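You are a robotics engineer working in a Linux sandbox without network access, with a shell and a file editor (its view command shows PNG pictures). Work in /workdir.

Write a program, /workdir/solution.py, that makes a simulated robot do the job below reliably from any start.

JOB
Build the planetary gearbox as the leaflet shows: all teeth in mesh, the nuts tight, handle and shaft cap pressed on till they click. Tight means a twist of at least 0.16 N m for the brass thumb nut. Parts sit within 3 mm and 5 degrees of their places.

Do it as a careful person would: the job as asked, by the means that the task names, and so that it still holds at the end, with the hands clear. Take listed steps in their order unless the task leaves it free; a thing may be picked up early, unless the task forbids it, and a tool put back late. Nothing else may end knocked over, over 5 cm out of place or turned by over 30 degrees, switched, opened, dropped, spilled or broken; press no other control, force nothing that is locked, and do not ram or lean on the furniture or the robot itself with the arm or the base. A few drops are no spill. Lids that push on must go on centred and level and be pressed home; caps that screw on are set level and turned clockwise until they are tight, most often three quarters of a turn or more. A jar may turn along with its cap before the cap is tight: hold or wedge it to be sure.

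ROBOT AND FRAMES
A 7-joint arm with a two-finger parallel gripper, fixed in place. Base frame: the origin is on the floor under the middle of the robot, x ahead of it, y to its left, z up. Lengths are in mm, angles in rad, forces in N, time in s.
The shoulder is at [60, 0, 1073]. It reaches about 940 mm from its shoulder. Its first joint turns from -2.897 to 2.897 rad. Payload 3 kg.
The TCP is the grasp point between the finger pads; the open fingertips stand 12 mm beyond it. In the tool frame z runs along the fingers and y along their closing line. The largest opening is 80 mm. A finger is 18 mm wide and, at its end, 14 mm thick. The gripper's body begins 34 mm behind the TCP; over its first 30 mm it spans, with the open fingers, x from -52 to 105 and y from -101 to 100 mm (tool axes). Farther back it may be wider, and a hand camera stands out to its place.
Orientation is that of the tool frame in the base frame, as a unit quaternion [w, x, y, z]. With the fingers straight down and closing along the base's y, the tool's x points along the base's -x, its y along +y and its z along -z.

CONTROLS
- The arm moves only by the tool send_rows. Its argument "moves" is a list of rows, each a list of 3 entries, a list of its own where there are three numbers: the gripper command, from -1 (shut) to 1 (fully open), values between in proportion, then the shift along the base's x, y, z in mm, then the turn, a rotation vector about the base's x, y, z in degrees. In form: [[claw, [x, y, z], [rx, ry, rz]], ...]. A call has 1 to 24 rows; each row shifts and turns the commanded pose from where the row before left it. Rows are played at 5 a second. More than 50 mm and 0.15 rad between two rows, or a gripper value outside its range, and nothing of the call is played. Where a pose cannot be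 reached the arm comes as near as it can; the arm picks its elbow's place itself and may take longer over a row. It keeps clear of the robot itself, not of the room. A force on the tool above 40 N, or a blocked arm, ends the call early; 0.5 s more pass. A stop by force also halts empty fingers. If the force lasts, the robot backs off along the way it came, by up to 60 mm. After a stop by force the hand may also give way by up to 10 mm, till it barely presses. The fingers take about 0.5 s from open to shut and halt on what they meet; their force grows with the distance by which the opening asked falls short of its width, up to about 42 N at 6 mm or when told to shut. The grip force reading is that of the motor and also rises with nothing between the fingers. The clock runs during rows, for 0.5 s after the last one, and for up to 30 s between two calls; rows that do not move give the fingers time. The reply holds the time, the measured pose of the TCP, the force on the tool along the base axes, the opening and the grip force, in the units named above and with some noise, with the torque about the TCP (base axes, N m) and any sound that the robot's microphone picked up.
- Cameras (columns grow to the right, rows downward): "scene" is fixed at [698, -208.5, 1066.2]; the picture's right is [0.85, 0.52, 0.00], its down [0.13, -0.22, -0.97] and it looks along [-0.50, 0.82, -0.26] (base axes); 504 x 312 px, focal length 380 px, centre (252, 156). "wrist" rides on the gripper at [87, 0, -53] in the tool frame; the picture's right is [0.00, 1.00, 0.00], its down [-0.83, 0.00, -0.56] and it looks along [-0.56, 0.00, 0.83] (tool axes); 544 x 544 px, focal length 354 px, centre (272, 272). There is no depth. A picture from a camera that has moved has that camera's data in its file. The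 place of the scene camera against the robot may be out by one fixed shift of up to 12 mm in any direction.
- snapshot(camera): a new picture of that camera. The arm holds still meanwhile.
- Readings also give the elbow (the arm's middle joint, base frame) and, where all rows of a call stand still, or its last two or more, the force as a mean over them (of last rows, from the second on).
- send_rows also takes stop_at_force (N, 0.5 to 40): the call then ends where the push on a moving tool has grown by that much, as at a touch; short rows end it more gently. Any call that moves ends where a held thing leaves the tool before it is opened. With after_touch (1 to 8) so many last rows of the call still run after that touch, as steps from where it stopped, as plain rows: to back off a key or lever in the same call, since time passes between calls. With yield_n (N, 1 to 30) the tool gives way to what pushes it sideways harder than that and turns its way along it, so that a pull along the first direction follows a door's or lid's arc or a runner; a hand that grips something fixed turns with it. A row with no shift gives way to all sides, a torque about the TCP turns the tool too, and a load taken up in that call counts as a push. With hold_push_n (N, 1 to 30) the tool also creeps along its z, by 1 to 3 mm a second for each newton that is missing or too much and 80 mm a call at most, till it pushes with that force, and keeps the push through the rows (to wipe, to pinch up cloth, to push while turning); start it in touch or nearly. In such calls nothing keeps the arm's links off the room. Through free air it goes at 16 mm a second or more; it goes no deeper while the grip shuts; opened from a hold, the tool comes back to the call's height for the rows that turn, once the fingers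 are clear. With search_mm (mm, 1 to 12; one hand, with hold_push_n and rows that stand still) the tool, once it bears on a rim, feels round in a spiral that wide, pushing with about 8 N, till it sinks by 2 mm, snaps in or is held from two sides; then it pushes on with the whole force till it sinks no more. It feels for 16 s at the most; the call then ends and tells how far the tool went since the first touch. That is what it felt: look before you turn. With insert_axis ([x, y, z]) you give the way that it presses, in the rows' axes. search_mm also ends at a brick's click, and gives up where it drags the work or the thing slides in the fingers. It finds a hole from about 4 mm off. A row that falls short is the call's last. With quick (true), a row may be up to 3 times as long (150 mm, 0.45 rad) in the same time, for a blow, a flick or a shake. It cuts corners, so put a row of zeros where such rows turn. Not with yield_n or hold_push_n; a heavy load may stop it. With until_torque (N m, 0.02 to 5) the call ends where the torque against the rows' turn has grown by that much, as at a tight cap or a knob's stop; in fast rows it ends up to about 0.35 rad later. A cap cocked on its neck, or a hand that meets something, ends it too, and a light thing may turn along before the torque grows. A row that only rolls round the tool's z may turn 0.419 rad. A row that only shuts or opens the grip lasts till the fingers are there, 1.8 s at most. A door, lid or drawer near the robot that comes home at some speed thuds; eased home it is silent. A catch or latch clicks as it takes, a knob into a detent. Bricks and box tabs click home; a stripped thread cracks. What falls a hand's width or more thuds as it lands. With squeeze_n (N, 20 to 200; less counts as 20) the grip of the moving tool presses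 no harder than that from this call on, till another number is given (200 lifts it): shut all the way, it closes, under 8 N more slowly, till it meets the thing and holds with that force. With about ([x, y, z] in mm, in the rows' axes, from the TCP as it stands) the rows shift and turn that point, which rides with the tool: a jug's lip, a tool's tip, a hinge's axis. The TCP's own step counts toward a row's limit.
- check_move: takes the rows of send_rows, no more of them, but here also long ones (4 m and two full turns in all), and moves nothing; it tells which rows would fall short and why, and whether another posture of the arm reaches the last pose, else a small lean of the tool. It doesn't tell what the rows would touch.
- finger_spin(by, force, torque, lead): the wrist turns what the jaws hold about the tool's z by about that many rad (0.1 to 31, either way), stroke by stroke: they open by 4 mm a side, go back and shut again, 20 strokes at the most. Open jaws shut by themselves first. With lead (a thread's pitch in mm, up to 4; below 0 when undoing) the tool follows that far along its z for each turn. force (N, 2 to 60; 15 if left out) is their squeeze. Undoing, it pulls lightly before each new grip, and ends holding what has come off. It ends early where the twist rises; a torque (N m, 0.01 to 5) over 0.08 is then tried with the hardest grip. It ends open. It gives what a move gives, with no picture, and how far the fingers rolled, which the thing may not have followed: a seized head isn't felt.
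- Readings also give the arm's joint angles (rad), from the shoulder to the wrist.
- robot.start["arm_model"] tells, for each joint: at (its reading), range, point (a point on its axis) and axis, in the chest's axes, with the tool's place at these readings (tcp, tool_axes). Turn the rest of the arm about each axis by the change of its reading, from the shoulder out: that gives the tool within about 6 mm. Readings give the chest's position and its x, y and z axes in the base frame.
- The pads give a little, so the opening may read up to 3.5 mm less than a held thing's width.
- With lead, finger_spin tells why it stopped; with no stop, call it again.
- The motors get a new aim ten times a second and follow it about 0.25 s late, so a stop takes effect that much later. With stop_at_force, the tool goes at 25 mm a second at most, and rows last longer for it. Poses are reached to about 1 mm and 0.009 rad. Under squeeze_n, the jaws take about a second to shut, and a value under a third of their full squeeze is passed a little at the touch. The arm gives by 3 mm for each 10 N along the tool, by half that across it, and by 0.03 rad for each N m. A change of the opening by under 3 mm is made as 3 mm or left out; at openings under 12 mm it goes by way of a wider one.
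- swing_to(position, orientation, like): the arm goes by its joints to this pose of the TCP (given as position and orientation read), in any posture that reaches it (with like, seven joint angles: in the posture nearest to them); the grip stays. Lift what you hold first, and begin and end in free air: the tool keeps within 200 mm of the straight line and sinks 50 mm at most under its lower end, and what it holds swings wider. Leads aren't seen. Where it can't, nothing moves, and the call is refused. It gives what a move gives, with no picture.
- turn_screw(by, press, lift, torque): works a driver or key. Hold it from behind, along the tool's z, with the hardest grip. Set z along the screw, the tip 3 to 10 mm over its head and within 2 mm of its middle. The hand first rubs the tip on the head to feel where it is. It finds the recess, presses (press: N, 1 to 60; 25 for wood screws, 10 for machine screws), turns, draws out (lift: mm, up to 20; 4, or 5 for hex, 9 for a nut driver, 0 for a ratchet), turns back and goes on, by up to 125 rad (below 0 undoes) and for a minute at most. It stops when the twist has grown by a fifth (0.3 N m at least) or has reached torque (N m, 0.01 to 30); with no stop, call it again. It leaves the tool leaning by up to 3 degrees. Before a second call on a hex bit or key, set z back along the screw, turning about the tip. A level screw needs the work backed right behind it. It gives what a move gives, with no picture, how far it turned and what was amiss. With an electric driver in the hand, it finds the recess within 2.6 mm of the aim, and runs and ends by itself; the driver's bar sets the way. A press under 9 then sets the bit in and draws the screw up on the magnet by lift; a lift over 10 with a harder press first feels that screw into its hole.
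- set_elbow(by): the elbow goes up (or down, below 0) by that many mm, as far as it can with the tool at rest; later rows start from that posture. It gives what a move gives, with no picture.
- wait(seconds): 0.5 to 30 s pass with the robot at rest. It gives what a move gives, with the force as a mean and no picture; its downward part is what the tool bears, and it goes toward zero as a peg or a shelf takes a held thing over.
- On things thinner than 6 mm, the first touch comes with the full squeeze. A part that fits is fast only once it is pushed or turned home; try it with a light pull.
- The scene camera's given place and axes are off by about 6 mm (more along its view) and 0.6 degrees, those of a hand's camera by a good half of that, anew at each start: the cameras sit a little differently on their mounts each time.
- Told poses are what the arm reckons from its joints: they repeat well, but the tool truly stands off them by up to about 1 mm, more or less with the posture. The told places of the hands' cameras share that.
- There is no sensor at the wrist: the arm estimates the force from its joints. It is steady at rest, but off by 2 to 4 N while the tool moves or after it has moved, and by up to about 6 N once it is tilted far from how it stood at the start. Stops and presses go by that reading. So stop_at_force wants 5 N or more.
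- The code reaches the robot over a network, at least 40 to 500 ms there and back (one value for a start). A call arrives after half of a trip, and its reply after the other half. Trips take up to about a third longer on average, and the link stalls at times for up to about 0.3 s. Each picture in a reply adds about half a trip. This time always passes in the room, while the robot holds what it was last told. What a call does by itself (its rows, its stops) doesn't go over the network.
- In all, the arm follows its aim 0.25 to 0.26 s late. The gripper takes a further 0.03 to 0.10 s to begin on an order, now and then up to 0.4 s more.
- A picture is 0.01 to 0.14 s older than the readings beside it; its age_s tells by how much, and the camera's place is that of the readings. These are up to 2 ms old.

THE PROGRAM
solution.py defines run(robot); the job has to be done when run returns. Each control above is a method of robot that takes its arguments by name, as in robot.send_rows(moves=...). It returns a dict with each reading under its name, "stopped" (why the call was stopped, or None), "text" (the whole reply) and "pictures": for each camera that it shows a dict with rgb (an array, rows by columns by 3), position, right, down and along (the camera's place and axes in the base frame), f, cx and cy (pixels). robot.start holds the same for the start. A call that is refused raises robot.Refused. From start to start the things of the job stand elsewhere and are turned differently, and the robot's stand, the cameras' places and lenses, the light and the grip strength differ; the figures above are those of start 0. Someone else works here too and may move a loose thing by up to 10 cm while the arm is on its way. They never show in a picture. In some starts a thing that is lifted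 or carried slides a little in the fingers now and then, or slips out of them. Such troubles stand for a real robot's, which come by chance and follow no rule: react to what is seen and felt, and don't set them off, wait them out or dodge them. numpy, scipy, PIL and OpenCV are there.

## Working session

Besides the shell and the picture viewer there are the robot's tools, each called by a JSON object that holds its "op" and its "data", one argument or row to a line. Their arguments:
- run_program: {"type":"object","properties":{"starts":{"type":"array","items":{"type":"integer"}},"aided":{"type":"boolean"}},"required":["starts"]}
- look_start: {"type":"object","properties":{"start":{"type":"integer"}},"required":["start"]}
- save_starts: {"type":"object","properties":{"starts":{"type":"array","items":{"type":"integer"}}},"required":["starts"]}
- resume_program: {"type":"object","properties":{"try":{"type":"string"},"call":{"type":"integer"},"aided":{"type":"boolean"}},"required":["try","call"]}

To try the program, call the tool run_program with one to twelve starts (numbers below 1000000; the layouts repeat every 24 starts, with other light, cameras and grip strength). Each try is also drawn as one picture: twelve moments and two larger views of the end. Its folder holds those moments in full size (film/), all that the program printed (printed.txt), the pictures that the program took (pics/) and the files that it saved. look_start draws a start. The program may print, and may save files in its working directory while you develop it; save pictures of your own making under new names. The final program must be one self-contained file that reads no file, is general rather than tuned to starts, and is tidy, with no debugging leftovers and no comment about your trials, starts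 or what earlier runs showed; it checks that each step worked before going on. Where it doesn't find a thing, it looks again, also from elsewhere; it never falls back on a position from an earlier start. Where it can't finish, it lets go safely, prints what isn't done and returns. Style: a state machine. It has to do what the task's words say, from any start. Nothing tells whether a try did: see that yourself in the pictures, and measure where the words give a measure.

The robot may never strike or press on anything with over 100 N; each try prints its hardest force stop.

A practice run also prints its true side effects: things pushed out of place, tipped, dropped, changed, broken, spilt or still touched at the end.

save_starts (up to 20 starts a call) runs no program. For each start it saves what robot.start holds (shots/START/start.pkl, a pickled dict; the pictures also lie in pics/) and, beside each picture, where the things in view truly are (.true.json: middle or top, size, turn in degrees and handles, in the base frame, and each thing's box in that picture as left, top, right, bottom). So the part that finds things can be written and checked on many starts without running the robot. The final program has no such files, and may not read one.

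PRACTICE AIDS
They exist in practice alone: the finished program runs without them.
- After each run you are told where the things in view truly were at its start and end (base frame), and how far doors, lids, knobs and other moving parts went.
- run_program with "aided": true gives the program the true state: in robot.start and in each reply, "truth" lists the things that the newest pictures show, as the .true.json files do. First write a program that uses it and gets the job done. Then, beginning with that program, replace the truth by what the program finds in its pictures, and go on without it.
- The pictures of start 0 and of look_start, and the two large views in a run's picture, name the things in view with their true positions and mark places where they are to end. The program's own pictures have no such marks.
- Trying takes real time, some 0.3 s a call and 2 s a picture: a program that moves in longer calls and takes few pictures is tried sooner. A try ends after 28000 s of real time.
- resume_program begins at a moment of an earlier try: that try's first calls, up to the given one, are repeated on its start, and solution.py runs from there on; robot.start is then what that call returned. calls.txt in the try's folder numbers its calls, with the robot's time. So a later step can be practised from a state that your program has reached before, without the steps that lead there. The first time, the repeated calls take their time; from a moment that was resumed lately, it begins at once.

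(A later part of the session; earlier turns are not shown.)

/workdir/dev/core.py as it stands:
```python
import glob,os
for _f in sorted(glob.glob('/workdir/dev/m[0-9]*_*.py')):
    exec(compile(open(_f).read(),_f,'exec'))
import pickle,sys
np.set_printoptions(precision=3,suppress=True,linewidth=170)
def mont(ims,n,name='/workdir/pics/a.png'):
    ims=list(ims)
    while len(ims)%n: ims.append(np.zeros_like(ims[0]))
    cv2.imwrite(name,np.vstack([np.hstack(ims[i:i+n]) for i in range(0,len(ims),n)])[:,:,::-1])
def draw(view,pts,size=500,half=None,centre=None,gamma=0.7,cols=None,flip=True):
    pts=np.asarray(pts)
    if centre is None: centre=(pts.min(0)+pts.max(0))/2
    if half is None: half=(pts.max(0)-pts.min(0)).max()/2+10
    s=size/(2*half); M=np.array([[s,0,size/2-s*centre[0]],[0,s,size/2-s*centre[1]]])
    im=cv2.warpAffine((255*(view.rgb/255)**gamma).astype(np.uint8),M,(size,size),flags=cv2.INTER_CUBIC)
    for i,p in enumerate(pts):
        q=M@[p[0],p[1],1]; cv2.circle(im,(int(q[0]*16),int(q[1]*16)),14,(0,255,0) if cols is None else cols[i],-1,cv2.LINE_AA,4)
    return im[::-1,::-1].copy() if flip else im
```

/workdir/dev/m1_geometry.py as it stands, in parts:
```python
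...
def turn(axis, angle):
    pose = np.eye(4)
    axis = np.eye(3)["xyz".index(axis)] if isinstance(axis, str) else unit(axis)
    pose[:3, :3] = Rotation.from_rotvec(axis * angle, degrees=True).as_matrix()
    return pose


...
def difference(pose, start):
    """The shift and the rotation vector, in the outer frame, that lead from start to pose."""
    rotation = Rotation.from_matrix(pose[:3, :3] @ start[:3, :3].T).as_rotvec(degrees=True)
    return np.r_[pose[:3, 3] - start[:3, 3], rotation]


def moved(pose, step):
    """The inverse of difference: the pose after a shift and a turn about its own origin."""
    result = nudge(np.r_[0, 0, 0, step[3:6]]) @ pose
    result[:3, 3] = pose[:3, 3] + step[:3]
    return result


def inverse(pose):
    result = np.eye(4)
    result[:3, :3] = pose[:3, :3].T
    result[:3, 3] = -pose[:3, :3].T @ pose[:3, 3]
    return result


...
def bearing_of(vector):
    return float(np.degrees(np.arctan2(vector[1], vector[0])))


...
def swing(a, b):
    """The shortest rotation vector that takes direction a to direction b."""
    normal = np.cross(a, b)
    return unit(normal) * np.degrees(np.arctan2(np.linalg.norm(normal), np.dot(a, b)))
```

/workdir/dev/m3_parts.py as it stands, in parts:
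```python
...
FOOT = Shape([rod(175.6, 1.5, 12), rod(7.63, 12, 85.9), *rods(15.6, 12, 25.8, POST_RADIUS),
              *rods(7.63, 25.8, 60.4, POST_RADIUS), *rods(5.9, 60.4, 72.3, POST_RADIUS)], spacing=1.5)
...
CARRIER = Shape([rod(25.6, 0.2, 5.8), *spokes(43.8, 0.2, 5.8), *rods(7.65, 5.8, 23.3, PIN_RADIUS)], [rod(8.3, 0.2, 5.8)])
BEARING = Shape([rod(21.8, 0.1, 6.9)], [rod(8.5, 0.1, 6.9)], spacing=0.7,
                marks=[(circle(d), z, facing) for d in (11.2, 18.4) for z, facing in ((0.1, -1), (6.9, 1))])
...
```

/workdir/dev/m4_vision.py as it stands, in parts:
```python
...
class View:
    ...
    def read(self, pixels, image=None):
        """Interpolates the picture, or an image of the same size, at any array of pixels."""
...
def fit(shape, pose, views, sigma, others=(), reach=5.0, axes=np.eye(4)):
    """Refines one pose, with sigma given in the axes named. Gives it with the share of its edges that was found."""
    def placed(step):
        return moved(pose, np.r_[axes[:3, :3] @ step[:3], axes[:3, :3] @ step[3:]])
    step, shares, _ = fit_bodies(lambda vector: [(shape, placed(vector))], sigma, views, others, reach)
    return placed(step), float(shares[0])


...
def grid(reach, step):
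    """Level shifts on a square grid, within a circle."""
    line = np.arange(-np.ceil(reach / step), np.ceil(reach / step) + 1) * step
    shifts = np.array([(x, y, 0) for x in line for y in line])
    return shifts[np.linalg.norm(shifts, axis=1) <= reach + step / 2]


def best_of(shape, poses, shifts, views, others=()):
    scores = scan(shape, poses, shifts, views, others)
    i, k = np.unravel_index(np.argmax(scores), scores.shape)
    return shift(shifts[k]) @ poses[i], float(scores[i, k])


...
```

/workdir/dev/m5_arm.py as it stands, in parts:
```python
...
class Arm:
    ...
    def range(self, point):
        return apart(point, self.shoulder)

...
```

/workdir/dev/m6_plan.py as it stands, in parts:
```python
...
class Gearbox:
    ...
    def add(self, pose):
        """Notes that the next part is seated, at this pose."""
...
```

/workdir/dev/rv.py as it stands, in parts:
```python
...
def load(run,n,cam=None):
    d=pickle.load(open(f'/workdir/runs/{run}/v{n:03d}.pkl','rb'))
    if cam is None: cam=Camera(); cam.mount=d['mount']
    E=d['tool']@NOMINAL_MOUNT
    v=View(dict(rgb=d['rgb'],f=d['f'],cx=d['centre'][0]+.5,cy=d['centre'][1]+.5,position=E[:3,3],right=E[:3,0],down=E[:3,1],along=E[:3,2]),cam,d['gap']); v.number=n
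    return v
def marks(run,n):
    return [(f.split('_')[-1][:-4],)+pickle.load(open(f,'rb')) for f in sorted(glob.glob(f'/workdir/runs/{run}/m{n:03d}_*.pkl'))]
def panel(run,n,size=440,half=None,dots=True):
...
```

View /workdir/start0/pics/000_scene.png

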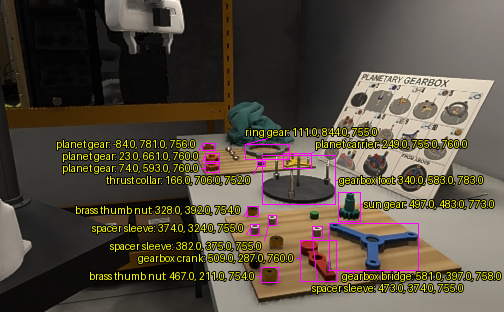

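```bash
cd /workdir; ls -t pics | head -50; ls runs/017_start3 runs/018_start3; grep -v miss runs/017_start3/log.txt | cut -c1-260 | tail -50
```

```text
a.png
b8.png
b5.png
b.png
wrists.png
scenes.png
runs/017_start3:
calls.txt
film
film.png
log.txt
m000_x.pkl
m001_x.pkl
m002_x.pkl
m003_x.pkl
m004_x.pkl
m005_x.pkl
m006_x.pkl
m007_x.pkl
m008_x.pkl
m009_x.pkl
m010_x.pkl
m011_x.pkl
m012_x.pkl
m013_x.pkl
m014_x.pkl
m015_x.pkl
m016_x.pkl
m017_x.pkl
m018_x.pkl
m019_x.pkl
m020_x.pkl
m021_x.pkl
pics
printed.txt
solution.py
v000.pkl
v001.pkl
v002.pkl
v003.pkl
v004.pkl
v005.pkl
v006.pkl
v007.pkl
v008.pkl
v009.pkl
v010.pkl
v011.pkl
v012.pkl
v013.pkl
v014.pkl
v015.pkl
v016.pkl
v017.pkl
v018.pkl
v019.pkl
v020.pkl
v021.pkl

runs/018_start3:
calls.txt
film
film.png
log.txt
m000_x.pkl
m001_x.pkl
m002_x.pkl
m003_x.pkl
m004_x.pkl
m005_x.pkl
m006_x.pkl
m007_x.pkl
m008_x.pkl
m009_x.pkl
pics
printed.txt
solution.py
v000.pkl
v001.pkl
v002.pkl
v003.pkl
v004.pkl
v005.pkl
v006.pkl
v007.pkl
v008.pkl
v009.pkl
VIEW 5
M 6.5 carrier [-0.7  0.6  2.4] [-0.  11.6 -0.1] 0.73 b-pin [ 0.46 -0.2  -3.53] tilt [-0.2 10.9  0. ] 0.78 F [ 5.2 -0.5  4.5] defl [-0.1  0.5  4.2]
send_rows {} t209.9 p[494.6, 637.7, 785.6] F[1.5, 8.2, 6.8] T[0.07, 0.04, 0.06] gap20.7 q7 -0.13 
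VIEW 6
M 8.5 carrier [-0.9  0.3  2.5] [-0.4 12.6  0.4] 0.74 b-pin [ 0.38 -0.18 -3.75] tilt [-0.2 10.1  0. ] 0.76 F [ 8.3 -0.5  6.8] defl [0.4 0.7 5.4]
send_rows {} t211.7 p[494.6, 637.7, 785.3] F[0.7, 7.5, 9.3] T[0.07, -0.03, 0.05] gap20.7 q7 -0.13 
VIEW 7
M 10.5 carrier [-0.9  0.3  2.5] [-0.3 12.9  0.4] 0.75 b-pin [ 0.49 -0.21 -3.96] tilt [-0.2  9.9  0. ] 0.75 F [7.5 0.2 9.3] defl [0.9 0.7 7. ]
send_rows {} t213.1 p[494.6, 637.7, 785.0] F[-0.9, 5.2, 12.8] T[0.05, 0.0, 0.03] gap20.7 q7 -0.13 
VIEW 8
M 12.5 carrier [-1.   0.2  2.6] [-0.1 13.1  0.2] 0.74 b-pin [ 0.6  -0.28 -4.13] tilt [-0.3  9.8  0. ] 0.74 F [ 5.1  1.5 12.8] defl [1.3 0.7 8.7]
send_rows {} t214.5 p[495.0, 637.6, 784.3] F[-2.0, 6.5, 13.5] T[0.02, -0.07, 0.07] gap20.7 q7 -0.13 
VIEW 9
M 14.5 carrier [-0.8  0.4  2.7] [ 0.5 13.2 -0.3] 0.72 b-pin [ 0.5  -0.26 -4.33] tilt [-0.1  9.5  0. ] 0.74 F [ 6.2  2.7 13.5] defl [1.7 0.3 9.9]
send_rows {} t216.0 p[495.2, 637.1, 783.4] F[-0.9, 7.5, 14.6] T[0.06, -0.1, 0.09] gap20.7 q7 -0.13 
VIEW 10
M 16.5 carrier [-1.1  0.4  2.6] [ 0.1 13.2 -0.6] 0.71 b-pin [ 0.63 -0.3  -4.88] tilt [-0.4  9.1  0. ] 0.74 F [ 7.3  1.8 14.6] defl [ 1.7  0.1 11. ]
send_rows {} t217.6 p[495.3, 636.8, 782.9] F[-1.4, 6.7, 17.1] T[0.07, -0.07, 0.06] gap20.7 q7 -0.13 
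VIEW 11
M 18.5 carrier [-0.9  0.5  2.6] [ 0.2 13.3 -0.8] 0.72 b-pin [ 0.62 -0.26 -5.43] tilt [-0.4  8.9  0. ] 0.7 F [ 6.5  2.2 17.1] defl [ 1.9 -0.1 12.4]
send_rows {} t219.0 p[495.5, 636.7, 780.9] F[-1.7, 5.2, 17.8] T[0.01, -0.1, 0.12] gap20.7 q7 -0.13 
VIEW 12
M 20.5 carrier [-0.7  0.5  2.6] [ 0.5 13.  -1.1] 0.66 b-pin [ 0.67 -0.34 -6.89] tilt [-0.7  8.8  0. ] 0.72 F [ 5.   2.3 17.8] defl [ 2.3 -0.3 12.4]
send_rows {} t220.3 p[495.8, 636.5, 779.9] F[-1.6, 4.8, 18.4] T[0.04, -0.03, 0.07] gap20.7 q7 -0.13 
VIEW 13
M 22.5 carrier [-1.   0.1  2.1] [ 0.1 12.3 -0.8] 0.44 b-pin [ 1.11 -0.58 -7.62] tilt [-0.6  9.2  0. ] 0.73 F [ 4.6  2.1 18.4] defl [ 2.6 -0.6 13.3]
send_rows {} t221.9 p[495.9, 636.2, 778.5] F[0.8, 7.8, 17.2] T[-0.07, 0.0, 0.08] gap20.5 q7 -0.12 
VIEW 14
M 24.5 carrier [-0.2  0.2  1.4] [ 0.3  8.5 -0.1] 0.35 b-pin [  0.94  -0.81 -10.61] tilt [-0.4  9.6  0. ] 0.76 F [ 7.8  0.1 17.2] defl [ 2.7 -0.7 13.8]
send_rows {} t223.5 p[495.9, 635.8, 777.3] F[0.0, 6.0, 19.1] T[-0.01, -0.12, 0.11] gap20.5 q7 -0.12 
VIEW 15
M 26.5 carrier [-0.7 -0.1  2. ] [ 0.6  9.3 -0.3] 0.35 b-pin [  1.17  -0.84 -11.68] tilt [-0.5  9.7  0. ] 0.75 F [ 6.   0.7 19.1] defl [ 2.8 -0.8 14.6]
send_rows {} t224.8 p[496.1, 635.7, 776.9] F[-2.8, 4.7, 23.0] T[-0.05, -0.35, 0.13] gap20.5 q7 -0.12 
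VIEW 16
M 28.5 carrier [-0.1 -0.1  1.3] [ 0.1  8.5 -0.7] 0.34 b-pin [  0.87  -0.86 -11.98] tilt [-0.9  9.8  0. ] 0.75 F [ 4.3  3.3 23. ] defl [ 3.2 -1.  16.1]
send_rows {} t226.2 p[496.2, 635.6, 776.4] F[-5.3, 1.7, 25.6] T[-0.08, -0.54, 0.13] gap20.5 q7 -0.11 
VIEW 17
M 30.5 carrier [-0.4 -0.2  1.9] [ 1.1  8.6 -0.6] 0.32 b-pin [  1.24  -0.89 -12.26] tilt [-1.2 10.   0. ] 0.75 F [ 1.1  5.5 25.6] defl [ 3.6 -1.1 17.6]
send_rows {} t227.8 p[496.5, 635.6, 776.0] F[-5.4, 0.7, 28.9] T[-0.09, -0.69, 0.1] gap20.5 q7 -0.11 
VIEW 18
M 32.5 carrier [-0.3 -0.1  1.8] [ 0.4  9.1 -1.1] 0.32 b-pin [  1.1   -1.11 -11.99] tilt [-1.5 10.2  0. ] 0.71 F [ 0.1  5.4 28.9] defl [ 4.1 -1.4 19.1]
send_rows {} t229.3 p[496.8, 635.6, 775.8] F[-6.8, 1.0, 31.0] T[-0.12, -0.82, 0.16] gap20.5 q7 -0.11 
VIEW 19
M 34.5 carrier [ 0.2 -0.7  1.1] [ 2.1  8.1 -0.6] 0.29 b-pin [  1.15  -0.91 -12.35] tilt [-1.7 10.4  0. ] 0.71 F [ 0.2  6.9 31. ] defl [ 4.5 -1.7 20.9]
send_rows {} t231.5 p[497.3, 635.4, 775.9] F[-0.2, 0.6, 2.0] T[-0.01, 0.07, 0.07] gap25.6 q7 -0.10 mean force: [-0.2, 0.51, 2.24]
VIEW 20
M open carrier [0.7 0.1 0.4] [ 1.6  1.  -0.6] 0.25 b-pin [  0.21   0.1  -10.99] tilt [ 3.7 -2.5  0. ] 0.35 F [0.6 0.3 2. ] defl [ 4.4 -2.2 21. ]
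send_rows {} t234.5 p[496.9, 637.2, 802.5] F[-0.5, 1.9, 1.7] T[-0.16, -0.07, -0.25] gap25.6 q7 -0.10 
VIEW 21
M up carrier [-0.9  0.3  1.3] [-0.6  6.1 -2.4] 0.4 b-pin [  1.13  -1.11 -10.75] tilt [-3.5  3.8  0. ] 0.66 F [1.8 0.7 1.7] defl [-2.2 -0.4  1.9]
```

```bash
cd /workdir; ls shots/3 shots/3/pics; python - <<'E'
import json,glob
seen=set()
for f in sorted(glob.glob('shots/*/pics/*.true.json')):
    d=json.load(open(f))
    L=d if isinstance(d,list) else d.get('things',d)
    for t in L:
        k=t['name']
        if k not in seen:
            seen.add(k); print(f,json.dumps(t))
E
cat runs/018_start3/printed.txt | tail -20; tail -5 runs/018_start3/calls.txt; grep '^M' runs/018_start3/log.txt;  grep '^M' runs/014_start3/log.txt runs/013_start3/log.txt runs/012_start3/log.txt | cut -c1-220
```

```text
shots/3:
pics
start.pkl

shots/3/pics:
000_scene.json
000_scene.png
000_scene.true.json
000_wrist.json
000_wrist.png
000_wrist.true.json
shots/0/pics/000_scene.true.json {"name": "gearbox foot", "centre": [340.0, 583.0, 783.0], "size": [176.0, 176.0, 86.0], "yaw": -47.0, "tilt": 0, "foot_top_z": [740.0, 826.0], "box": [262, 155, 335, 204]}
shots/0/pics/000_scene.true.json {"name": "thrust collar", "centre": [166.0, 706.0, 752.0], "size": [22.0, 21.0, 8.0], "yaw": 135.0, "tilt": 0, "foot_top_z": [748.0, 756.0], "box": [257, 161, 265, 166]}
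shots/0/pics/000_scene.true.json {"name": "planet carrier", "centre": [249.0, 755.0, 760.0], "size": [84.0, 73.0, 24.0], "yaw": -18.0, "tilt": 0, "foot_top_z": [748.0, 772.0], "box": [283, 153, 311, 168]}
shots/0/pics/000_scene.true.json {"name": "ring gear", "centre": [111.0, 844.0, 755.0], "size": [150.0, 151.0, 14.0], "yaw": -43.0, "tilt": 0, "foot_top_z": [748.0, 762.0], "box": [245, 144, 289, 159]}
shots/0/pics/000_scene.true.json {"name": "planet gear", "centre": [-84.0, 781.0, 756.0], "size": [41.0, 41.0, 24.0], "yaw": -99.0, "tilt": 14, "foot_top_z": [738.0, 775.0], "box": [202, 143, 215, 150]}
shots/0/pics/000_scene.true.json {"name": "planet bearing", "centre": [76.0, 709.0, 755.0], "size": [22.0, 22.0, 7.0], "yaw": -43.0, "tilt": 0, "foot_top_z": [752.0, 759.0]}
shots/0/pics/000_scene.true.json {"name": "sun gear", "centre": [497.0, 483.0, 773.0], "size": [41.0, 41.0, 50.0], "yaw": -101.0, "tilt": 0, "foot_top_z": [748.0, 797.0], "box": [338, 192, 360, 221]}
shots/0/pics/000_scene.true.json {"name": "gearbox bridge", "centre": [581.0, 397.0, 758.0], "size": [150.0, 133.0, 8.0], "yaw": -45.0, "tilt": 0, "foot_top_z": [754.0, 762.0], "box": [329, 223, 418, 270]}
shots/0/pics/000_scene.true.json {"name": "spacer sleeve", "centre": [374.0, 324.0, 755.0], "size": [16.0, 16.0, 14.0], "yaw": -79.0, "tilt": 0, "foot_top_z": [748.0, 762.0], "box": [250, 224, 259, 235]}
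shots/0/pics/000_scene.true.json {"name": "gearbox crank", "centre": [509.0, 287.0, 760.0], "size": [98.0, 29.0, 24.0], "yaw": -45.0, "tilt": 0, "foot_top_z": [748.0, 772.0], "box": [300, 240, 336, 281]}
shots/0/pics/000_scene.true.json {"name": "brass thumb nut", "centre": [328.0, 392.0, 754.0], "size": [24.0, 24.0, 13.0], "yaw": 154.0, "tilt": 0, "foot_top_z": [748.0, 761.0], "box": [247, 206, 258, 216]}
135 219.5 s snapshot
136 221.7 s send_rows
137 221.8 s snapshot
138 224.1 s send_rows
139 224.2 s snapshot
M start carrier [-0.1  0.   0.2] [-0.1 -0.2  0.1] 0.73 b-pin [ 0.09 -0.14  4.37] tilt [0.2 0.3 0. ] 0.73 F [-0.2  1.5  1.7] defl [0. 0. 0.]
M hover carrier [0.1 0.3 0.3] [-0.1 -0.2  0. ] 0.7 b-pin [ 0.65 -0.79  3.47] tilt [-0.4 -1.2  0. ] 0.73 F [-2.3  0.6  0.7] defl [-0.3 -0.2 -0.1]
M low carrier [-0.4  0.3  0.3] [-0.2  0.4 -0.2] 0.69 b-pin [ 0.55 -0.66 -2.3 ] tilt [-0.1 -0.6  0. ] 0.74 F [-0.1  0.4  0.9] defl [-0.1 -0.1 -0.7]
M (10, np.float64(-9.5)) carrier [-0.9  0.3  2.4] [ 0.1 13.4 -1. ] 0.65 b-pin [ 0.34 -0.41 -2.53] tilt [-0.1 -1.2  0. ] 0.75 F [3.8 0.6 9.8] defl [0. 0. 0.]
M (18, np.float64(-12.6)) carrier [-1.  -0.5  1.6] [ 0.1 12.4 -1.1] 0.44 b-pin [ 2.22 -1.4  -4.29] tilt [1.7 1.2 0. ] 0.56 F [-1.8  1.1 18.2] defl [0. 0. 0.]
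M (24, np.float64(-17.2)) carrier [-0.8 -0.9  1.5] [ 0.1 12.1 -1.2] 0.4 b-pin [ 3.8  -2.22 -8.71] tilt [3.2 2.5 0. ] 0.22 F [-2.   2.6 23.3] defl [0. 0. 0.]
M (30, np.float64(-22.3)) carrier [0.7 0.7 0.3] [ 0.5  3.4 -0.1] 0.18 b-pin [  4.67  -5.3  -18.17] tilt [4.9 1.5 0. ] 0.25 F [-4.1  2.4 30.8] defl [0. 0. 0.]
M (30, np.float64(-22.3)) carrier [0.6 0.6 0.3] [ 0.2  3.5 -0.4] 0.19 b-pin [  4.75  -5.1  -17.97] tilt [4.4 4.1 0. ] 0.28 F [-3.2  1.9 29.2] defl [0. 0. 0.]
M open carrier [-1.2 -0.3  1. ] [-0.   3.4 -0.3] 0.2 b-pin [ 0.66 -1.   -9.24] tilt [-0.9  5.   0. ] 0.3 F [ 0.5 -0.5  2.6] defl [ 0.1 -0.1  0.7]
M up carrier [-0.3  0.5  1.3] [ 0.8  3.9 -0.1] 0.41 b-pin [ 1.19 -0.98 -7.84] tilt [5.1 5.  0. ] 0.73 F [-0.6  1.7  1. ] defl [ -2.6   3.1 -18.6]
runs/014_start3/log.txt:M start foot [-0.23  0.31 -0.14] 0.8 bearing-top [1.03 0.2  6.48] tilt [ 0.3  0.1 -0. ] 0.76 [-0.8  0.7  0.2] tool-aim [ 0.71 -0.18 -0.5 ]
runs/014_start3/log.txt:M hover 0 foot [-0.08 -0.06 -0.3 ] 0.8 bearing-top [-0.07  0.41  1.34] tilt [ 0.1  0.1 -0. ] 0.74 [0.7 0.4 0.3] tool-aim [ 0.66 -0.05 -0.42]
runs/014_start3/log.txt:M 0 foot [-0.03 -0.09 -0.29] 0.81 bearing-top [-0.11  0.3   0.21] tilt [-0.1  0.1  0. ] 0.76 [0.7 0.  1.6] tool-aim [ 0.36 -0.25  0.16]
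runs/014_start3/log.txt:M -1.5 foot [-0.3   0.12 -0.13] 0.81 bearing-top [ 0.05  0.34 -1.49] tilt [-0.2  0.   0. ] 0.76 [ 1.  -0.6  3.2] tool-aim [ 0.66 -0.15 -0.34]
runs/014_start3/log.txt:M -3 foot [-0.35  0.21 -0.18] 0.79 bearing-top [-0.01  0.27 -1.51] tilt [-0.1  0.   0. ] 0.76 [ 0.3 -1.6  6.3] tool-aim [ 0.66 -0.15  1.16]
runs/014_start3/log.txt:M -4.5 foot [-0.38  0.16 -0.11] 0.8 bearing-top [ 0.08  0.39 -1.55] tilt [-0.1  0.   0. ] 0.76 [ 0.  -2.2  7.8] tool-aim [ 0.66 -0.15  2.66]
runs/014_start3/log.txt:M -6 foot [-0.1  -0.05 -0.23] 0.8 bearing-top [ 0.17  0.62 -2.01] tilt [-0.  -0.1  0. ] 0.75 [ 2.  -0.6  8.5] tool-aim [0.76 0.05 3.66]
runs/014_start3/log.txt:M -8 foot [ 0.07  0.12 -0.14] 0.78 bearing-top [ 0.08  0.48 -3.17] tilt [-0.  -0.1  0. ] 0.75 [ 0.2 -1.5  9.5] tool-aim [ 0.66 -0.05  4.76]
runs/014_start3/log.txt:M -10 foot [ 0.07  0.13 -0.13] 0.8 bearing-top [ 0.15  0.62 -3.18] tilt [-0.  -0.1  0. ] 0.74 [-3.3 -5.2 13.9] tool-aim [0.76 0.05 6.66]
runs/014_start3/log.txt:M open foot [-0.29  0.19 -0.27] 0.77 bearing-top [-0.09  0.23 -2.99] tilt [-0.3  0.3  0. ] 0.74 [-0.1 -0.4  0.9] tool-aim [ 0.76 -0.05  6.66]
runs/013_start3/log.txt:M hover z 803.0 carrier [-0.73  0.46 -0.13] [ 0.2  0.9 -0.4] 0.78 bearing-pin top [-0.03  0.05 -2.29] tilt [-1.4 -1.9  0. ] 0.59 [-0.3  1.3  1.1]
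runs/013_start3/log.txt:M 0 z 799.9 carrier [-0.7   0.28 -0.05] [ 0.2  1.5 -0.4] 0.79 bearing-pin top [-0.01  0.06 -2.29] tilt [-1.1 -1.5  0. ] 0.61 [-0.9 -0.1  1.1]
runs/013_start3/log.txt:M 1 z 797.9 carrier [-0.6   0.48  0.53] [-0.   4.7 -0.4] 0.76 bearing-pin top [-0.02  0.17 -2.43] tilt [-0.7  1.1  0. ] 0.6 [0.1 1.2 0.1]
runs/013_start3/log.txt:M 2 z 796.2 carrier [-0.5   0.24  1.53] [ 0.2  9.1 -0.3] 0.78 bearing-pin top [ 0.02  0.03 -2.38] tilt [0.3 5.7 0. ] 0.7 [0.1 0.8 1. ]
runs/013_start3/log.txt:M 3 z 794.3 carrier [-0.79  0.16  1.8 ] [ 0.3 10.9  0.1] 0.75 bearing-pin top [-0.05  0.05 -2.94] tilt [0.6 9.  0. ] 0.53 [-0.7 -0.5  1.5]
runs/013_start3/log.txt:M 4 z 793.5 carrier [-0.82  0.05  1.98] [ 0.3 12.3 -0.1] 0.75 bearing-pin top [-0.05  0.03 -3.12] tilt [0.4 8.8 0. ] 0.42 [-1.6 -0.8  2.8]
runs/013_start3/log.txt:M 5 z 792.7 carrier [-1.01  0.32  2.13] [ 0.4 13.2 -0.4] 0.74 bearing-pin top [ 0.02  0.05 -4.45] tilt [-1.8 12.2  0. ] 0.44 [-3.1 -2.1  6.4]
runs/013_start3/log.txt:M 6 z 792.4 carrier [-0.88  0.27  2.15] [ 0.3 13.1 -1. ] 0.6 bearing-pin top [ 0.04 -0.01 -3.36] tilt [ 0.6 11.5  0. ] 0.35 [-4.2 -4.   9.3]
runs/013_start3/log.txt:M 7 z 791.6 carrier [-0.45  0.2   2.16] [ 0.2 12.7 -1.2] 0.54 bearing-pin top [ 0.03  0.21 -5.68] tilt [-1.2 12.6  0. ] 0.47 [-2.5 -2.8 11. ]
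runs/013_start3/log.txt:M 8 z 791.5 carrier [-0.13 -0.68  0.04] [-1.8 10.5 -0.3] 0.33 bearing-pin top [-0.01  0.22 -2.44] tilt [-4.3 10.9  0. ] 0.4 [-3.4 -4.2 14.3]
runs/013_start3/log.txt:M 9 z 791.5 carrier [ 0.6  -0.44 -0.37] [-1.8  8.4 -1. ] 0.31 bearing-pin top [-0.03  0.09 -4.86] tilt [-3.  5.  0.] 0.38 [-4.5 -6.  17.7]
runs/013_start3/log.txt:M end z 816.6 carrier [-0.61  0.38 -0.08] [ 0.1  0.3 -2.7] 0.78 bearing-pin top [ 0.1  -0.1  -3.71] tilt [ 0.3 -7.8  0. ] 0.65 [-1.6 -0.8  1.6]
runs/012_start3/log.txt:M start carrier [-0.06  0.01  0.21] [-0.1 -0.2  0.1] 0.72 bearing-pin top [ 0.07 -0.13  4.37] tilt [0.2 0.3 0. ] 0.73 [-1.5  0.   1.7]
runs/012_start3/log.txt:M hover 11 carrier [ 0.07 -0.06  0.31] [-0.1 -0.2  0. ] 0.71 bearing-pin top [-0.12 -0.21  2.5 ] tilt [0.2 0.2 0. ] 0.74 [0.5 0.4 1.4]
runs/012_start3/log.txt:M 0 carrier [0.1  0.17 0.07] [-0.1 -0.3  0. ] 0.7 bearing-pin top [-0.21 -0.2  -0.34] tilt [0.1 0.2 0. ] 0.73 [-1.4  0.7  1.1]
runs/012_start3/log.txt:M -1.3 carrier [-0.21 -0.11  0.09] [-0.  -0.2  0.1] 0.69 bearing-pin top [-0.09 -0.15 -1.59] tilt [0.1 0.2 0. ] 0.73 [-1.3  0.8  1.4]
runs/012_start3/log.txt:M -2.6 carrier [-0.44  0.04  0.24] [-0.2  0.7 -0.1] 0.68 bearing-pin top [ 0.04 -0.26 -1.81] tilt [0.1 0.1 0. ] 0.73 [-0.9  1.5  1.5]
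runs/012_start3/log.txt:M -3.9 carrier [-0.51  0.3   0.44] [-0.3  2.6 -0.4] 0.68 bearing-pin top [-0.03 -0.27 -1.84] tilt [0.1 0.1 0. ] 0.73 [-1.4  1.8  1. ]
runs/012_start3/log.txt:M open carrier [-0.5   0.24  0.25] [ 0.   0.7 -0.3] 0.67 bearing-pin top [ 0.09 -0.19 -2.23] tilt [-0.3 -3.3  0. ] 0.74 [-1.8  0.2  2. ]
```

```bash
cd /workdir; ls runs/017_start3/film runs/018_start3/film; python - <<'E'
import pickle,cv2,numpy as np
ims=[]
for r,n in (('017',20),('017',21),('018',8),('018',9)):
    d=pickle.load(open(f'runs/{r}_start3/v{n:03d}.pkl','rb'))
    im=d['rgb'][130:450,112:432]
    ims.append(cv2.resize(im,(640,640),interpolation=cv2.INTER_CUBIC))
cv2.imwrite('pics/a.png',np.vstack([np.hstack(ims[:2]),np.hstack(ims[2:])])[...,::-1])
E
```

```text
runs/017_start3/film:
00_198s.png
01_198s.png
02_208s.png
03_208s.png
04_208s.png
05_220s.png
06_220s.png
07_234s.png
08_234s.png
09_234s.png
10_235s.png
11_235s.png

runs/018_start3/film:
00_198s.png
01_198s.png
02_210s.png
03_210s.png
04_210s.png
05_210s.png
06_222s.png
07_222s.png
08_222s.png
09_222s.png
10_224s.png
11_224s.png
```

View /workdir/pics/a.png

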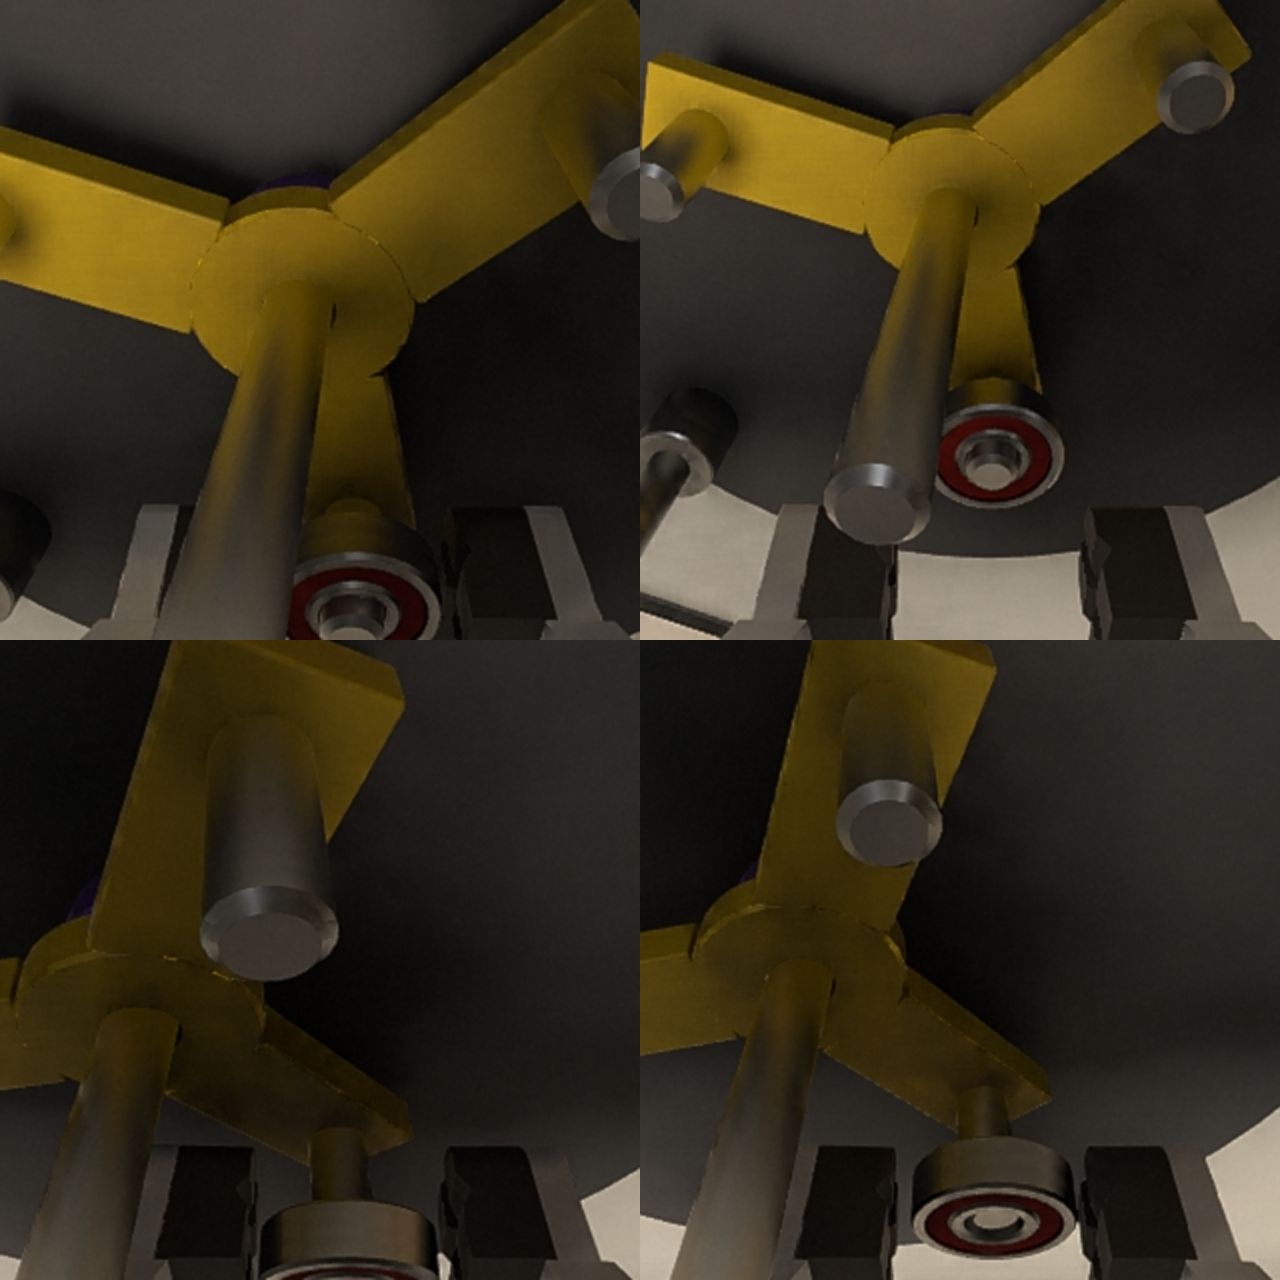

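```bash
cd /workdir; cat dev/m4_vision.py | sed -n 1,275p
```

```text
# ----------------------------------------------------------------------------------------------
# Vision: pictures of the hand camera, and poses fitted to the edges in them.
# ----------------------------------------------------------------------------------------------

GAMMA, DARK = 2.2, 3.4
NOMINAL_MOUNT = shift(86.7, 0, -53.4) @ turn("y", -34.2) @ turn("z", 90)


class Camera:
    """Where a camera truly sits on the tool, and the colour that the grey table has in it."""

    def __init__(self):
        self.mount = NOMINAL_MOUNT.copy()
        self.white = np.full(3, 128.0)


class View:
    """One picture of the hand camera, with the tool's pose and opening at that time."""

    def __init__(self, picture, camera, gap):
        self.rgb = np.array(picture["rgb"], np.uint8)
        self.camera, self.gap = camera, gap
        self.focal = picture["f"]
        self.centre = np.array([picture["cx"], picture["cy"]]) - 0.5
        told = shift(picture["position"])
        told[:3, :3] = Rotation.from_matrix(np.c_[picture["right"], picture["down"], picture["along"]]).as_matrix()
        self.tool = told @ inverse(NOMINAL_MOUNT)
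        self.free = self._mask_fingers()

    @property
    def eye(self):
        return self.tool @ self.camera.mount

    def pixels(self, local):
        """Projects points that are given in the camera's frame."""
        return self.centre + self.focal * local[..., :2] / np.maximum(local[..., 2:], 1.0)

    def project(self, points):
        return self.pixels(apply(inverse(self.eye), points))

    def rays(self, pixels):
        flat = (np.asarray(pixels, float) - self.centre) / self.focal
        return unit(np.c_[flat, np.ones(len(flat))] @ self.eye[:3, :3].T)

    def inside(self, pixels, margin=3):
        return np.all((pixels > margin) & (pixels < np.array(self.rgb.shape[1::-1]) - 1 - margin), -1)

    def read(self, pixels, image=None):
        """Interpolates the picture, or an image of the same size, at any array of pixels."""
        image = self.rgb if image is None else image
        flat = np.asarray(pixels, np.float32).reshape(-1, 2)
        count = len(flat)
        flat = np.vstack([flat, np.zeros((1024 - count % 1024, 2), np.float32)]).reshape(-1, 1024, 2)
        values = cv2.remap(image, flat, None, cv2.INTER_LINEAR, borderMode=cv2.BORDER_REPLICATE)
        return values.reshape((-1,) + image.shape[2:])[:count].reshape(np.shape(pixels)[:-1] + image.shape[2:])

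    def contrast(self, pixels, normal):
        """How clear a step the picture has at the pixels, along the normals, from 0 to 1."""
        across, down = (self.read(pixels, image) for image in self._slopes())
        wanted = np.sum((across * normal[..., :1] + down * normal[..., 1:]) ** 2, -1)
        total = np.sum(across ** 2 + down ** 2, -1)
        return wanted ** 2 / ((total + 1e-9) * (total + 0.06 ** 2))

    def _softened(self):
        return cv2.GaussianBlur(self.rgb.astype(np.float32), (0, 0), 0.8)

    @functools.lru_cache(maxsize=4)
    def _slopes(self):
        soft = self._softened()
        scale = 0.5 * (soft + soft.mean(2, keepdims=True)) + 25
        return [cv2.Sobel(soft, cv2.CV_32F, dx, 1 - dx) / 8 / scale for dx in (1, 0)]

    @functools.lru_cache(maxsize=4)
    def light(self):
        """The picture with its values in proportion to the light."""
        return (255 * (np.arange(256, dtype=np.float32) / 255) ** GAMMA)[self.rgb]

    @functools.lru_cache(maxsize=14)
    def _colours(self):
        """Hue, saturation and brightness of each pixel, as against the table."""
        soft = self._softened()
        red, green, blue = np.log(soft / self.camera.white.astype(np.float32) + 0.06).transpose(2, 0, 1)
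        brightness = np.minimum(np.maximum(red, np.maximum(green, blue)), 0.8)
        brightness[(soft.min(2) > 225) & (self.camera.white.max() < 200)] = 1
        return np.array([np.degrees(np.arctan2(blue - green, red - green)), np.hypot(blue - green, red - green), brightness], np.float16)

    @functools.lru_cache(maxsize=40)
    def painted(self, paint):
        """How well each pixel agrees with a paint, from 0 to 255."""
        return (255 * paint(*self._colours().astype(np.float32))).astype(np.uint8)

    def fingers(self):
        return [] if self.gap is None else [(FINGER, self.tool @ place) for place in finger_places(self.gap)]

    def _mask_fingers(self):
        free = np.zeros(self.rgb.shape[:2], np.uint8)
        free[2:-2, 2:-2] = 255
        for shape, pose in self.fingers():
            for outline, z0, z1, _ in shape.prisms:
                corners = np.vstack([np.c_[outline, np.full(len(outline), z)] for z in (z0, z1)])
                cv2.fillConvexPoly(free, cv2.convexHull(self.project(apply(pose, corners)).astype(np.int32)), 0)
        return cv2.erode(free, np.ones((5, 5), np.uint8))

    def shows(self, points):
        """Tells which points are in the picture and not behind the fingers."""
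        local = apply(inverse(self.eye), points)
        return (self.read(self.pixels(local), self.free) > 127) & (local[..., 2] > 20)

    def sees(self, points, bodies):
        """Tells which points (base frame) are in the picture and not hidden by any of the bodies."""
        local = apply(inverse(self.eye), points)
        seen = self.inside(self.pixels(local)) & (local[:, 2] > 20)
        for shape, pose in bodies:
            back = inverse(pose)
            seen[seen] = ~shape.hides(apply(back, points[seen]), apply(back, self.eye[:3, 3]))
        return seen


class Outline:
    """Samples of a body's edges in one view, and the steps in the picture that lie near them."""

    STEP = 0.5

    def __init__(self, view, pose, point, tangent, reach):
        self.view, self.point, self.reach = view, point, reach
        self.start = view.project(apply(pose, point))
        along = unit(view.project(apply(pose, point + 0.1 * tangent)) - self.start)
        self.normal = along[:, ::-1] * [1, -1]
        if reach:
            self._find_steps(along)

    @classmethod
    def of(cls, view, shape, pose, others=(), reach=5.0, most=500):
        """The outline made of those edges of a shape that the view shows."""
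        sight = unit(apply(inverse(pose), view.eye[:3, 3]) - shape.point)
        first, second = np.sum(shape.first * sight, 1), np.sum(shape.second * sight, 1)
        contour = first * second <= 0
        index = np.nonzero(contour | (shape.sharp & (first > 0.15) & (second > 0.15)))[0]
        index = index[view.inside(view.project(apply(pose, shape.point[index])))]
        index = index[::1 + len(index) // (3 * most)]
        outside = shape.point[index] + 0.45 * unit(shape.first[index] + shape.second[index])
        index = index[view.sees(apply(pose, outside), [(shape, pose), *others, *view.fingers()])]
        index = index[::1 + len(index) // most]
        outline = cls(view, pose, shape.point[index], shape.tangent[index], reach)
        outline.index, outline.contour = index, contour[index]
        return outline

    def _find_steps(self, along):
        offsets = np.arange(-self.reach - 3, self.reach + 3.01, self.STEP)
        line = self.start[:, None] + self.normal[:, None] * offsets[:, None]
        profile = sum(self.view.read(line + along[:, None] * side, self.view.light()) for side in (-1.2, 0, 1.2)) / 3
        slope = ndimage.gaussian_filter1d(profile, 0.8 / self.STEP, axis=1, order=1, mode="nearest") / self.STEP
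        middle = np.abs(offsets) < 3.1
        scale = 0.5 * (profile[:, middle].mean(1) + profile[:, middle].mean((1, 2))[:, None]) + DARK
        strength = np.linalg.norm(slope / scale[:, None], axis=2) / GAMMA
        left, here, right = strength[:, :-2], strength[:, 1:-1], strength[:, 2:]
        peak = (here > left) & (here >= right) & (np.abs(offsets[1:-1]) <= self.reach)
        exact = offsets[1:-1] + self.STEP * 0.5 * (left - right) / np.minimum(left - 2 * here + right, -1e-9)
        best = np.argsort(-here * peak, 1)[:, :5]
        self.offset = np.take_along_axis(exact * peak, best, 1)
        self.strength = np.take_along_axis(here * peak, best, 1)

    def travel(self, pose, eye=None):
        """How far each edge sample has moved along its normal at another pose."""
        eye = self.view.eye if eye is None else eye
        return np.sum((self.view.pixels(apply(inverse(eye) @ pose, self.point)) - self.start) * self.normal, 1)

    def match(self, travel, spread):
        """Picks a step for each sample. Gives the distances to them and how far each is trusted."""
        miss = self.offset - travel[:, None]
        merit = self.strength ** 2 / (self.strength ** 2 + 0.07 ** 2) * np.exp(-0.5 * (miss / spread) ** 2)
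        pick = np.argmax(merit * self.strength ** 0.5, 1)[:, None]
        return np.take_along_axis(miss, pick, 1)[:, 0], np.take_along_axis(merit, pick, 1)[:, 0]


def adjust(outlines, travels, sigma, spreads, value=None):
    """Robust least squares over a vector whose prior is zero; travels(value) moves the outlines."""
    sigma = np.asarray(sigma, float)
    value = np.zeros(len(sigma)) if value is None else value.copy()
    now = np.concatenate(travels(value))
    slopes = np.array([(np.concatenate(travels(value + 0.01 * e)) - now) / 0.01 for e in np.eye(len(sigma))]).T
    for spread in spreads:
        matches = [outline.match(travel, spread) for outline, travel in zip(outlines, travels(value))]
        miss, trust = (np.concatenate([m[i] for m in matches]) for i in range(2))
        normal = (slopes.T * trust) @ slopes + np.diag(sigma ** -2.0)
        value += np.linalg.solve(normal, slopes.T @ (trust * miss) - value / sigma ** 2)
    return value


def fit_bodies(bodies, sigma, views, others=(), reach=5.0, most=500):
    """Fits the vector by which bodies(vector) places shapes. Gives it, and how much of each shape's edges was found."""
    value = np.zeros(len(sigma))
    for spread in (reach / 2, (reach / 2 + 0.7) / 2.5, 0.7):
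        now = bodies(value)
        pairs = [(k, Outline.of(view, *now[k], [*now[:k], *now[k + 1:], *others], max(2.5, 2 * spread), most))
                 for k in range(len(now)) for view in views]

        def travels(vector):
            placed = bodies(vector)
            return [outline.travel(placed[k][1]) for k, outline in pairs]
        value = adjust([outline for _, outline in pairs], travels, sigma, spread * np.array([1.3, 1.1, 1, 0.9]), value)
    found = np.zeros((len(now), 2))
    for (k, outline), travel in zip(pairs, travels(value)):
        found[k] += outline.match(travel, 0.8)[1].sum(), len(travel)
    return value, found[:, 0] / np.maximum(found[:, 1], 25), found[:, 1]


def fit(shape, pose, views, sigma, others=(), reach=5.0, axes=np.eye(4)):
    """Refines one pose, with sigma given in the axes named. Gives it with the share of its edges that was found."""
    def placed(step):
        return moved(pose, np.r_[axes[:3, :3] @ step[:3], axes[:3, :3] @ step[3:]])
    step, shares, _ = fit_bodies(lambda vector: [(shape, placed(vector))], sigma, views, others, reach)
    return placed(step), float(shares[0])


def scan(shape, poses, shifts, views, others=(), most=120):
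    """Scores each of the poses under each of the shifts by the contrast along its edges."""
    scores = np.zeros((len(poses), len(shifts)))
    for score, pose in zip(scores, poses):
        count = 0
        for view in views:
            outline = Outline.of(view, shape, pose, others, 0, most)
            pixels = view.project(apply(pose, outline.point) + shifts[:, None])
            score += (view.contrast(pixels, outline.normal) * view.inside(pixels)).sum(1)
            count += len(outline.point)
        score /= max(count, 20)
    return scores


def grid(reach, step):
    """Level shifts on a square grid, within a circle."""
    line = np.arange(-np.ceil(reach / step), np.ceil(reach / step) + 1) * step
    shifts = np.array([(x, y, 0) for x in line for y in line])
    return shifts[np.linalg.norm(shifts, axis=1) <= reach + step / 2]


def best_of(shape, poses, shifts, views, others=()):
    scores = scan(shape, poses, shifts, views, others)
    i, k = np.unravel_index(np.argmax(scores), scores.shape)
    return shift(shifts[k]) @ poses[i], float(scores[i, k])


def sight_fingers(camera, views):
    """Finds roughly where the camera sits from where the fingers show in the views."""
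    best = np.zeros(3)
    for reach, step in ((13, 1.0), (1, 0.25)):
        line = np.arange(-reach, reach + 0.01, step)
        shifts = best + np.array(list(itertools.product(line, line, line)))
        scores = -0.002 * np.sum(shifts ** 2, 1)
        for view in views:
            point, tangent = (values[::2] for values in finger_edges(view.gap))
            pixels = view.pixels(apply(inverse(NOMINAL_MOUNT), point - shifts[:, None]))
            normal = Outline(view, view.tool, point, tangent, 0).normal
            scores += view.contrast(pixels, normal).sum(1) / len(views)
        best = shifts[np.argmax(scores)]
    camera.mount = shift(best) @ NOMINAL_MOUNT


def calibrate(camera, views, foot):
    """Fits the camera's mount to the fingers and to the foot seen from several sides. Gives the foot's pose."""
    sigma = [5, 5, 1, 0.1, 0.1, 3] + [5, 5, 5, 0.5, 0.5, 0.5]
    start, value = foot, np.r_[np.zeros(6), difference(camera.mount, NOMINAL_MOUNT)]
    for spread in (4, 3, 2, 1.5, 1, 0.7, 0.7):
        bodies = [Outline.of(view, FOOT, foot, (), max(3, 2 * spread)) for view in views]
        fingers = [Outline(view, view.tool, *finger_edges(view.gap), 3) for view in views]

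        def travels(v):
            mount = moved(NOMINAL_MOUNT, v[6:])
            return ([o.travel(moved(start, v[:6]), o.view.tool @ mount) for o in bodies]
                    + [o.travel(o.view.tool, o.view.tool @ mount) for o in fingers])
        value = adjust(bodies + fingers, travels, sigma, [spread] * 4, value)
        foot, camera.mount = moved(start, value[:6]), moved(NOMINAL_MOUNT, value[6:])
    return foot
```

```bash
cd /workdir; cat > dev/t16.py <<'E'
__name__='x'
exec(open('/workdir/dev/rv.py').read())
out=[]
for run,n in (('017_start3',21),('018_start3',9)):
    v=load(run,n); _,_,mount,bodies=marks(run,n)[-1]; v.camera.mount=mount
    foot,car,b=[p for _,p in bodies]
    _,_,_,b0=marks(run,0)[-1]; car0=b0[1][1]; foot0=b0[0][1]
    R0=turn('z',bearing_of(b0[2][1][:3,3]-foot0[:3,3]))[:3,:3]
    f,s=best_of(FOOT,[foot@turn('z',a) for a in range(-6,7,1)],grid(5,.5),[v],[(CARRIER,car)])
    f,s=fit(FOOT,f,[v],[2,2,1,.5,.5,2],[(CARRIER,car)],3)
    print(run,'foot',R0.T@difference(f,foot0)[:3],R0.T@difference(f,foot0)[3:],s)
    res=[]
    for rx in (-6,-3,0,3,6):
      for ry in (-3,0,3,6,9):
        for rz in (-4,0,4):
            c=moved(car0,np.r_[difference(f,foot0)[:3]+[0,0,.15*abs(ry)],R0@[rx,ry,rz]])
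            c,s=best_of(CARRIER,[c],np.vstack([grid(2,.7)+[0,0,z] for z in (0,1,2,3)]),[v],[(FOOT,f),(BEARING,b)])
            res.append((s,c))
    res.sort(key=lambda r:-r[0]); fits=[]
    for s,c in res[:6]:
        c,s2=fit(CARRIER,c,[v],[2,2,2,3,3,3],[(FOOT,f),(BEARING,b)],3); fits.append((s2,c))
    s2,c=max(fits,key=lambda r:r[0])
    print(' carrier',R0.T@difference(c,car0)[:3],R0.T@difference(c,car0)[3:],s2, 'bearing in carrier',(inverse(c)@b)[:3,3],np.hypot(*(inverse(c)@b)[:2,3]),swing(c[:3,2],b[:3,2]))
    pickle.dump((n,mount,[('FOOT',f),('BEARING',b),('CARRIER',c)]),open(f'/workdir/runs/{run}/m{n:03d}_y.pkl','wb'))
    out.append(panel(run,n,640,272))
mont(out,2)
E
python dev/t16.py
```

```text
017_start3 foot [-0.198  0.198 -0.206] [-0.109 -0.128 -0.184] 0.7557222081218531
 carrier [-0.59   0.265  1.278] [-0.08   7.671 -3.753] 0.7740446318842094 bearing in carrier [36.635 -0.192 13.895] 36.63578748845713 [ 3.364 -4.118  0.481]
018_start3 foot [ 0.262  0.385 -0.162] [-0.162 -0.111 -0.277] 0.6884199346960241
 carrier [-0.261  0.589  1.183] [-0.57   6.924 -2.297] 0.6484139204728824 bearing in carrier [36.456 -0.063 17.91 ] 36.45591758515325 [ 2.499  5.205 -0.646]
```

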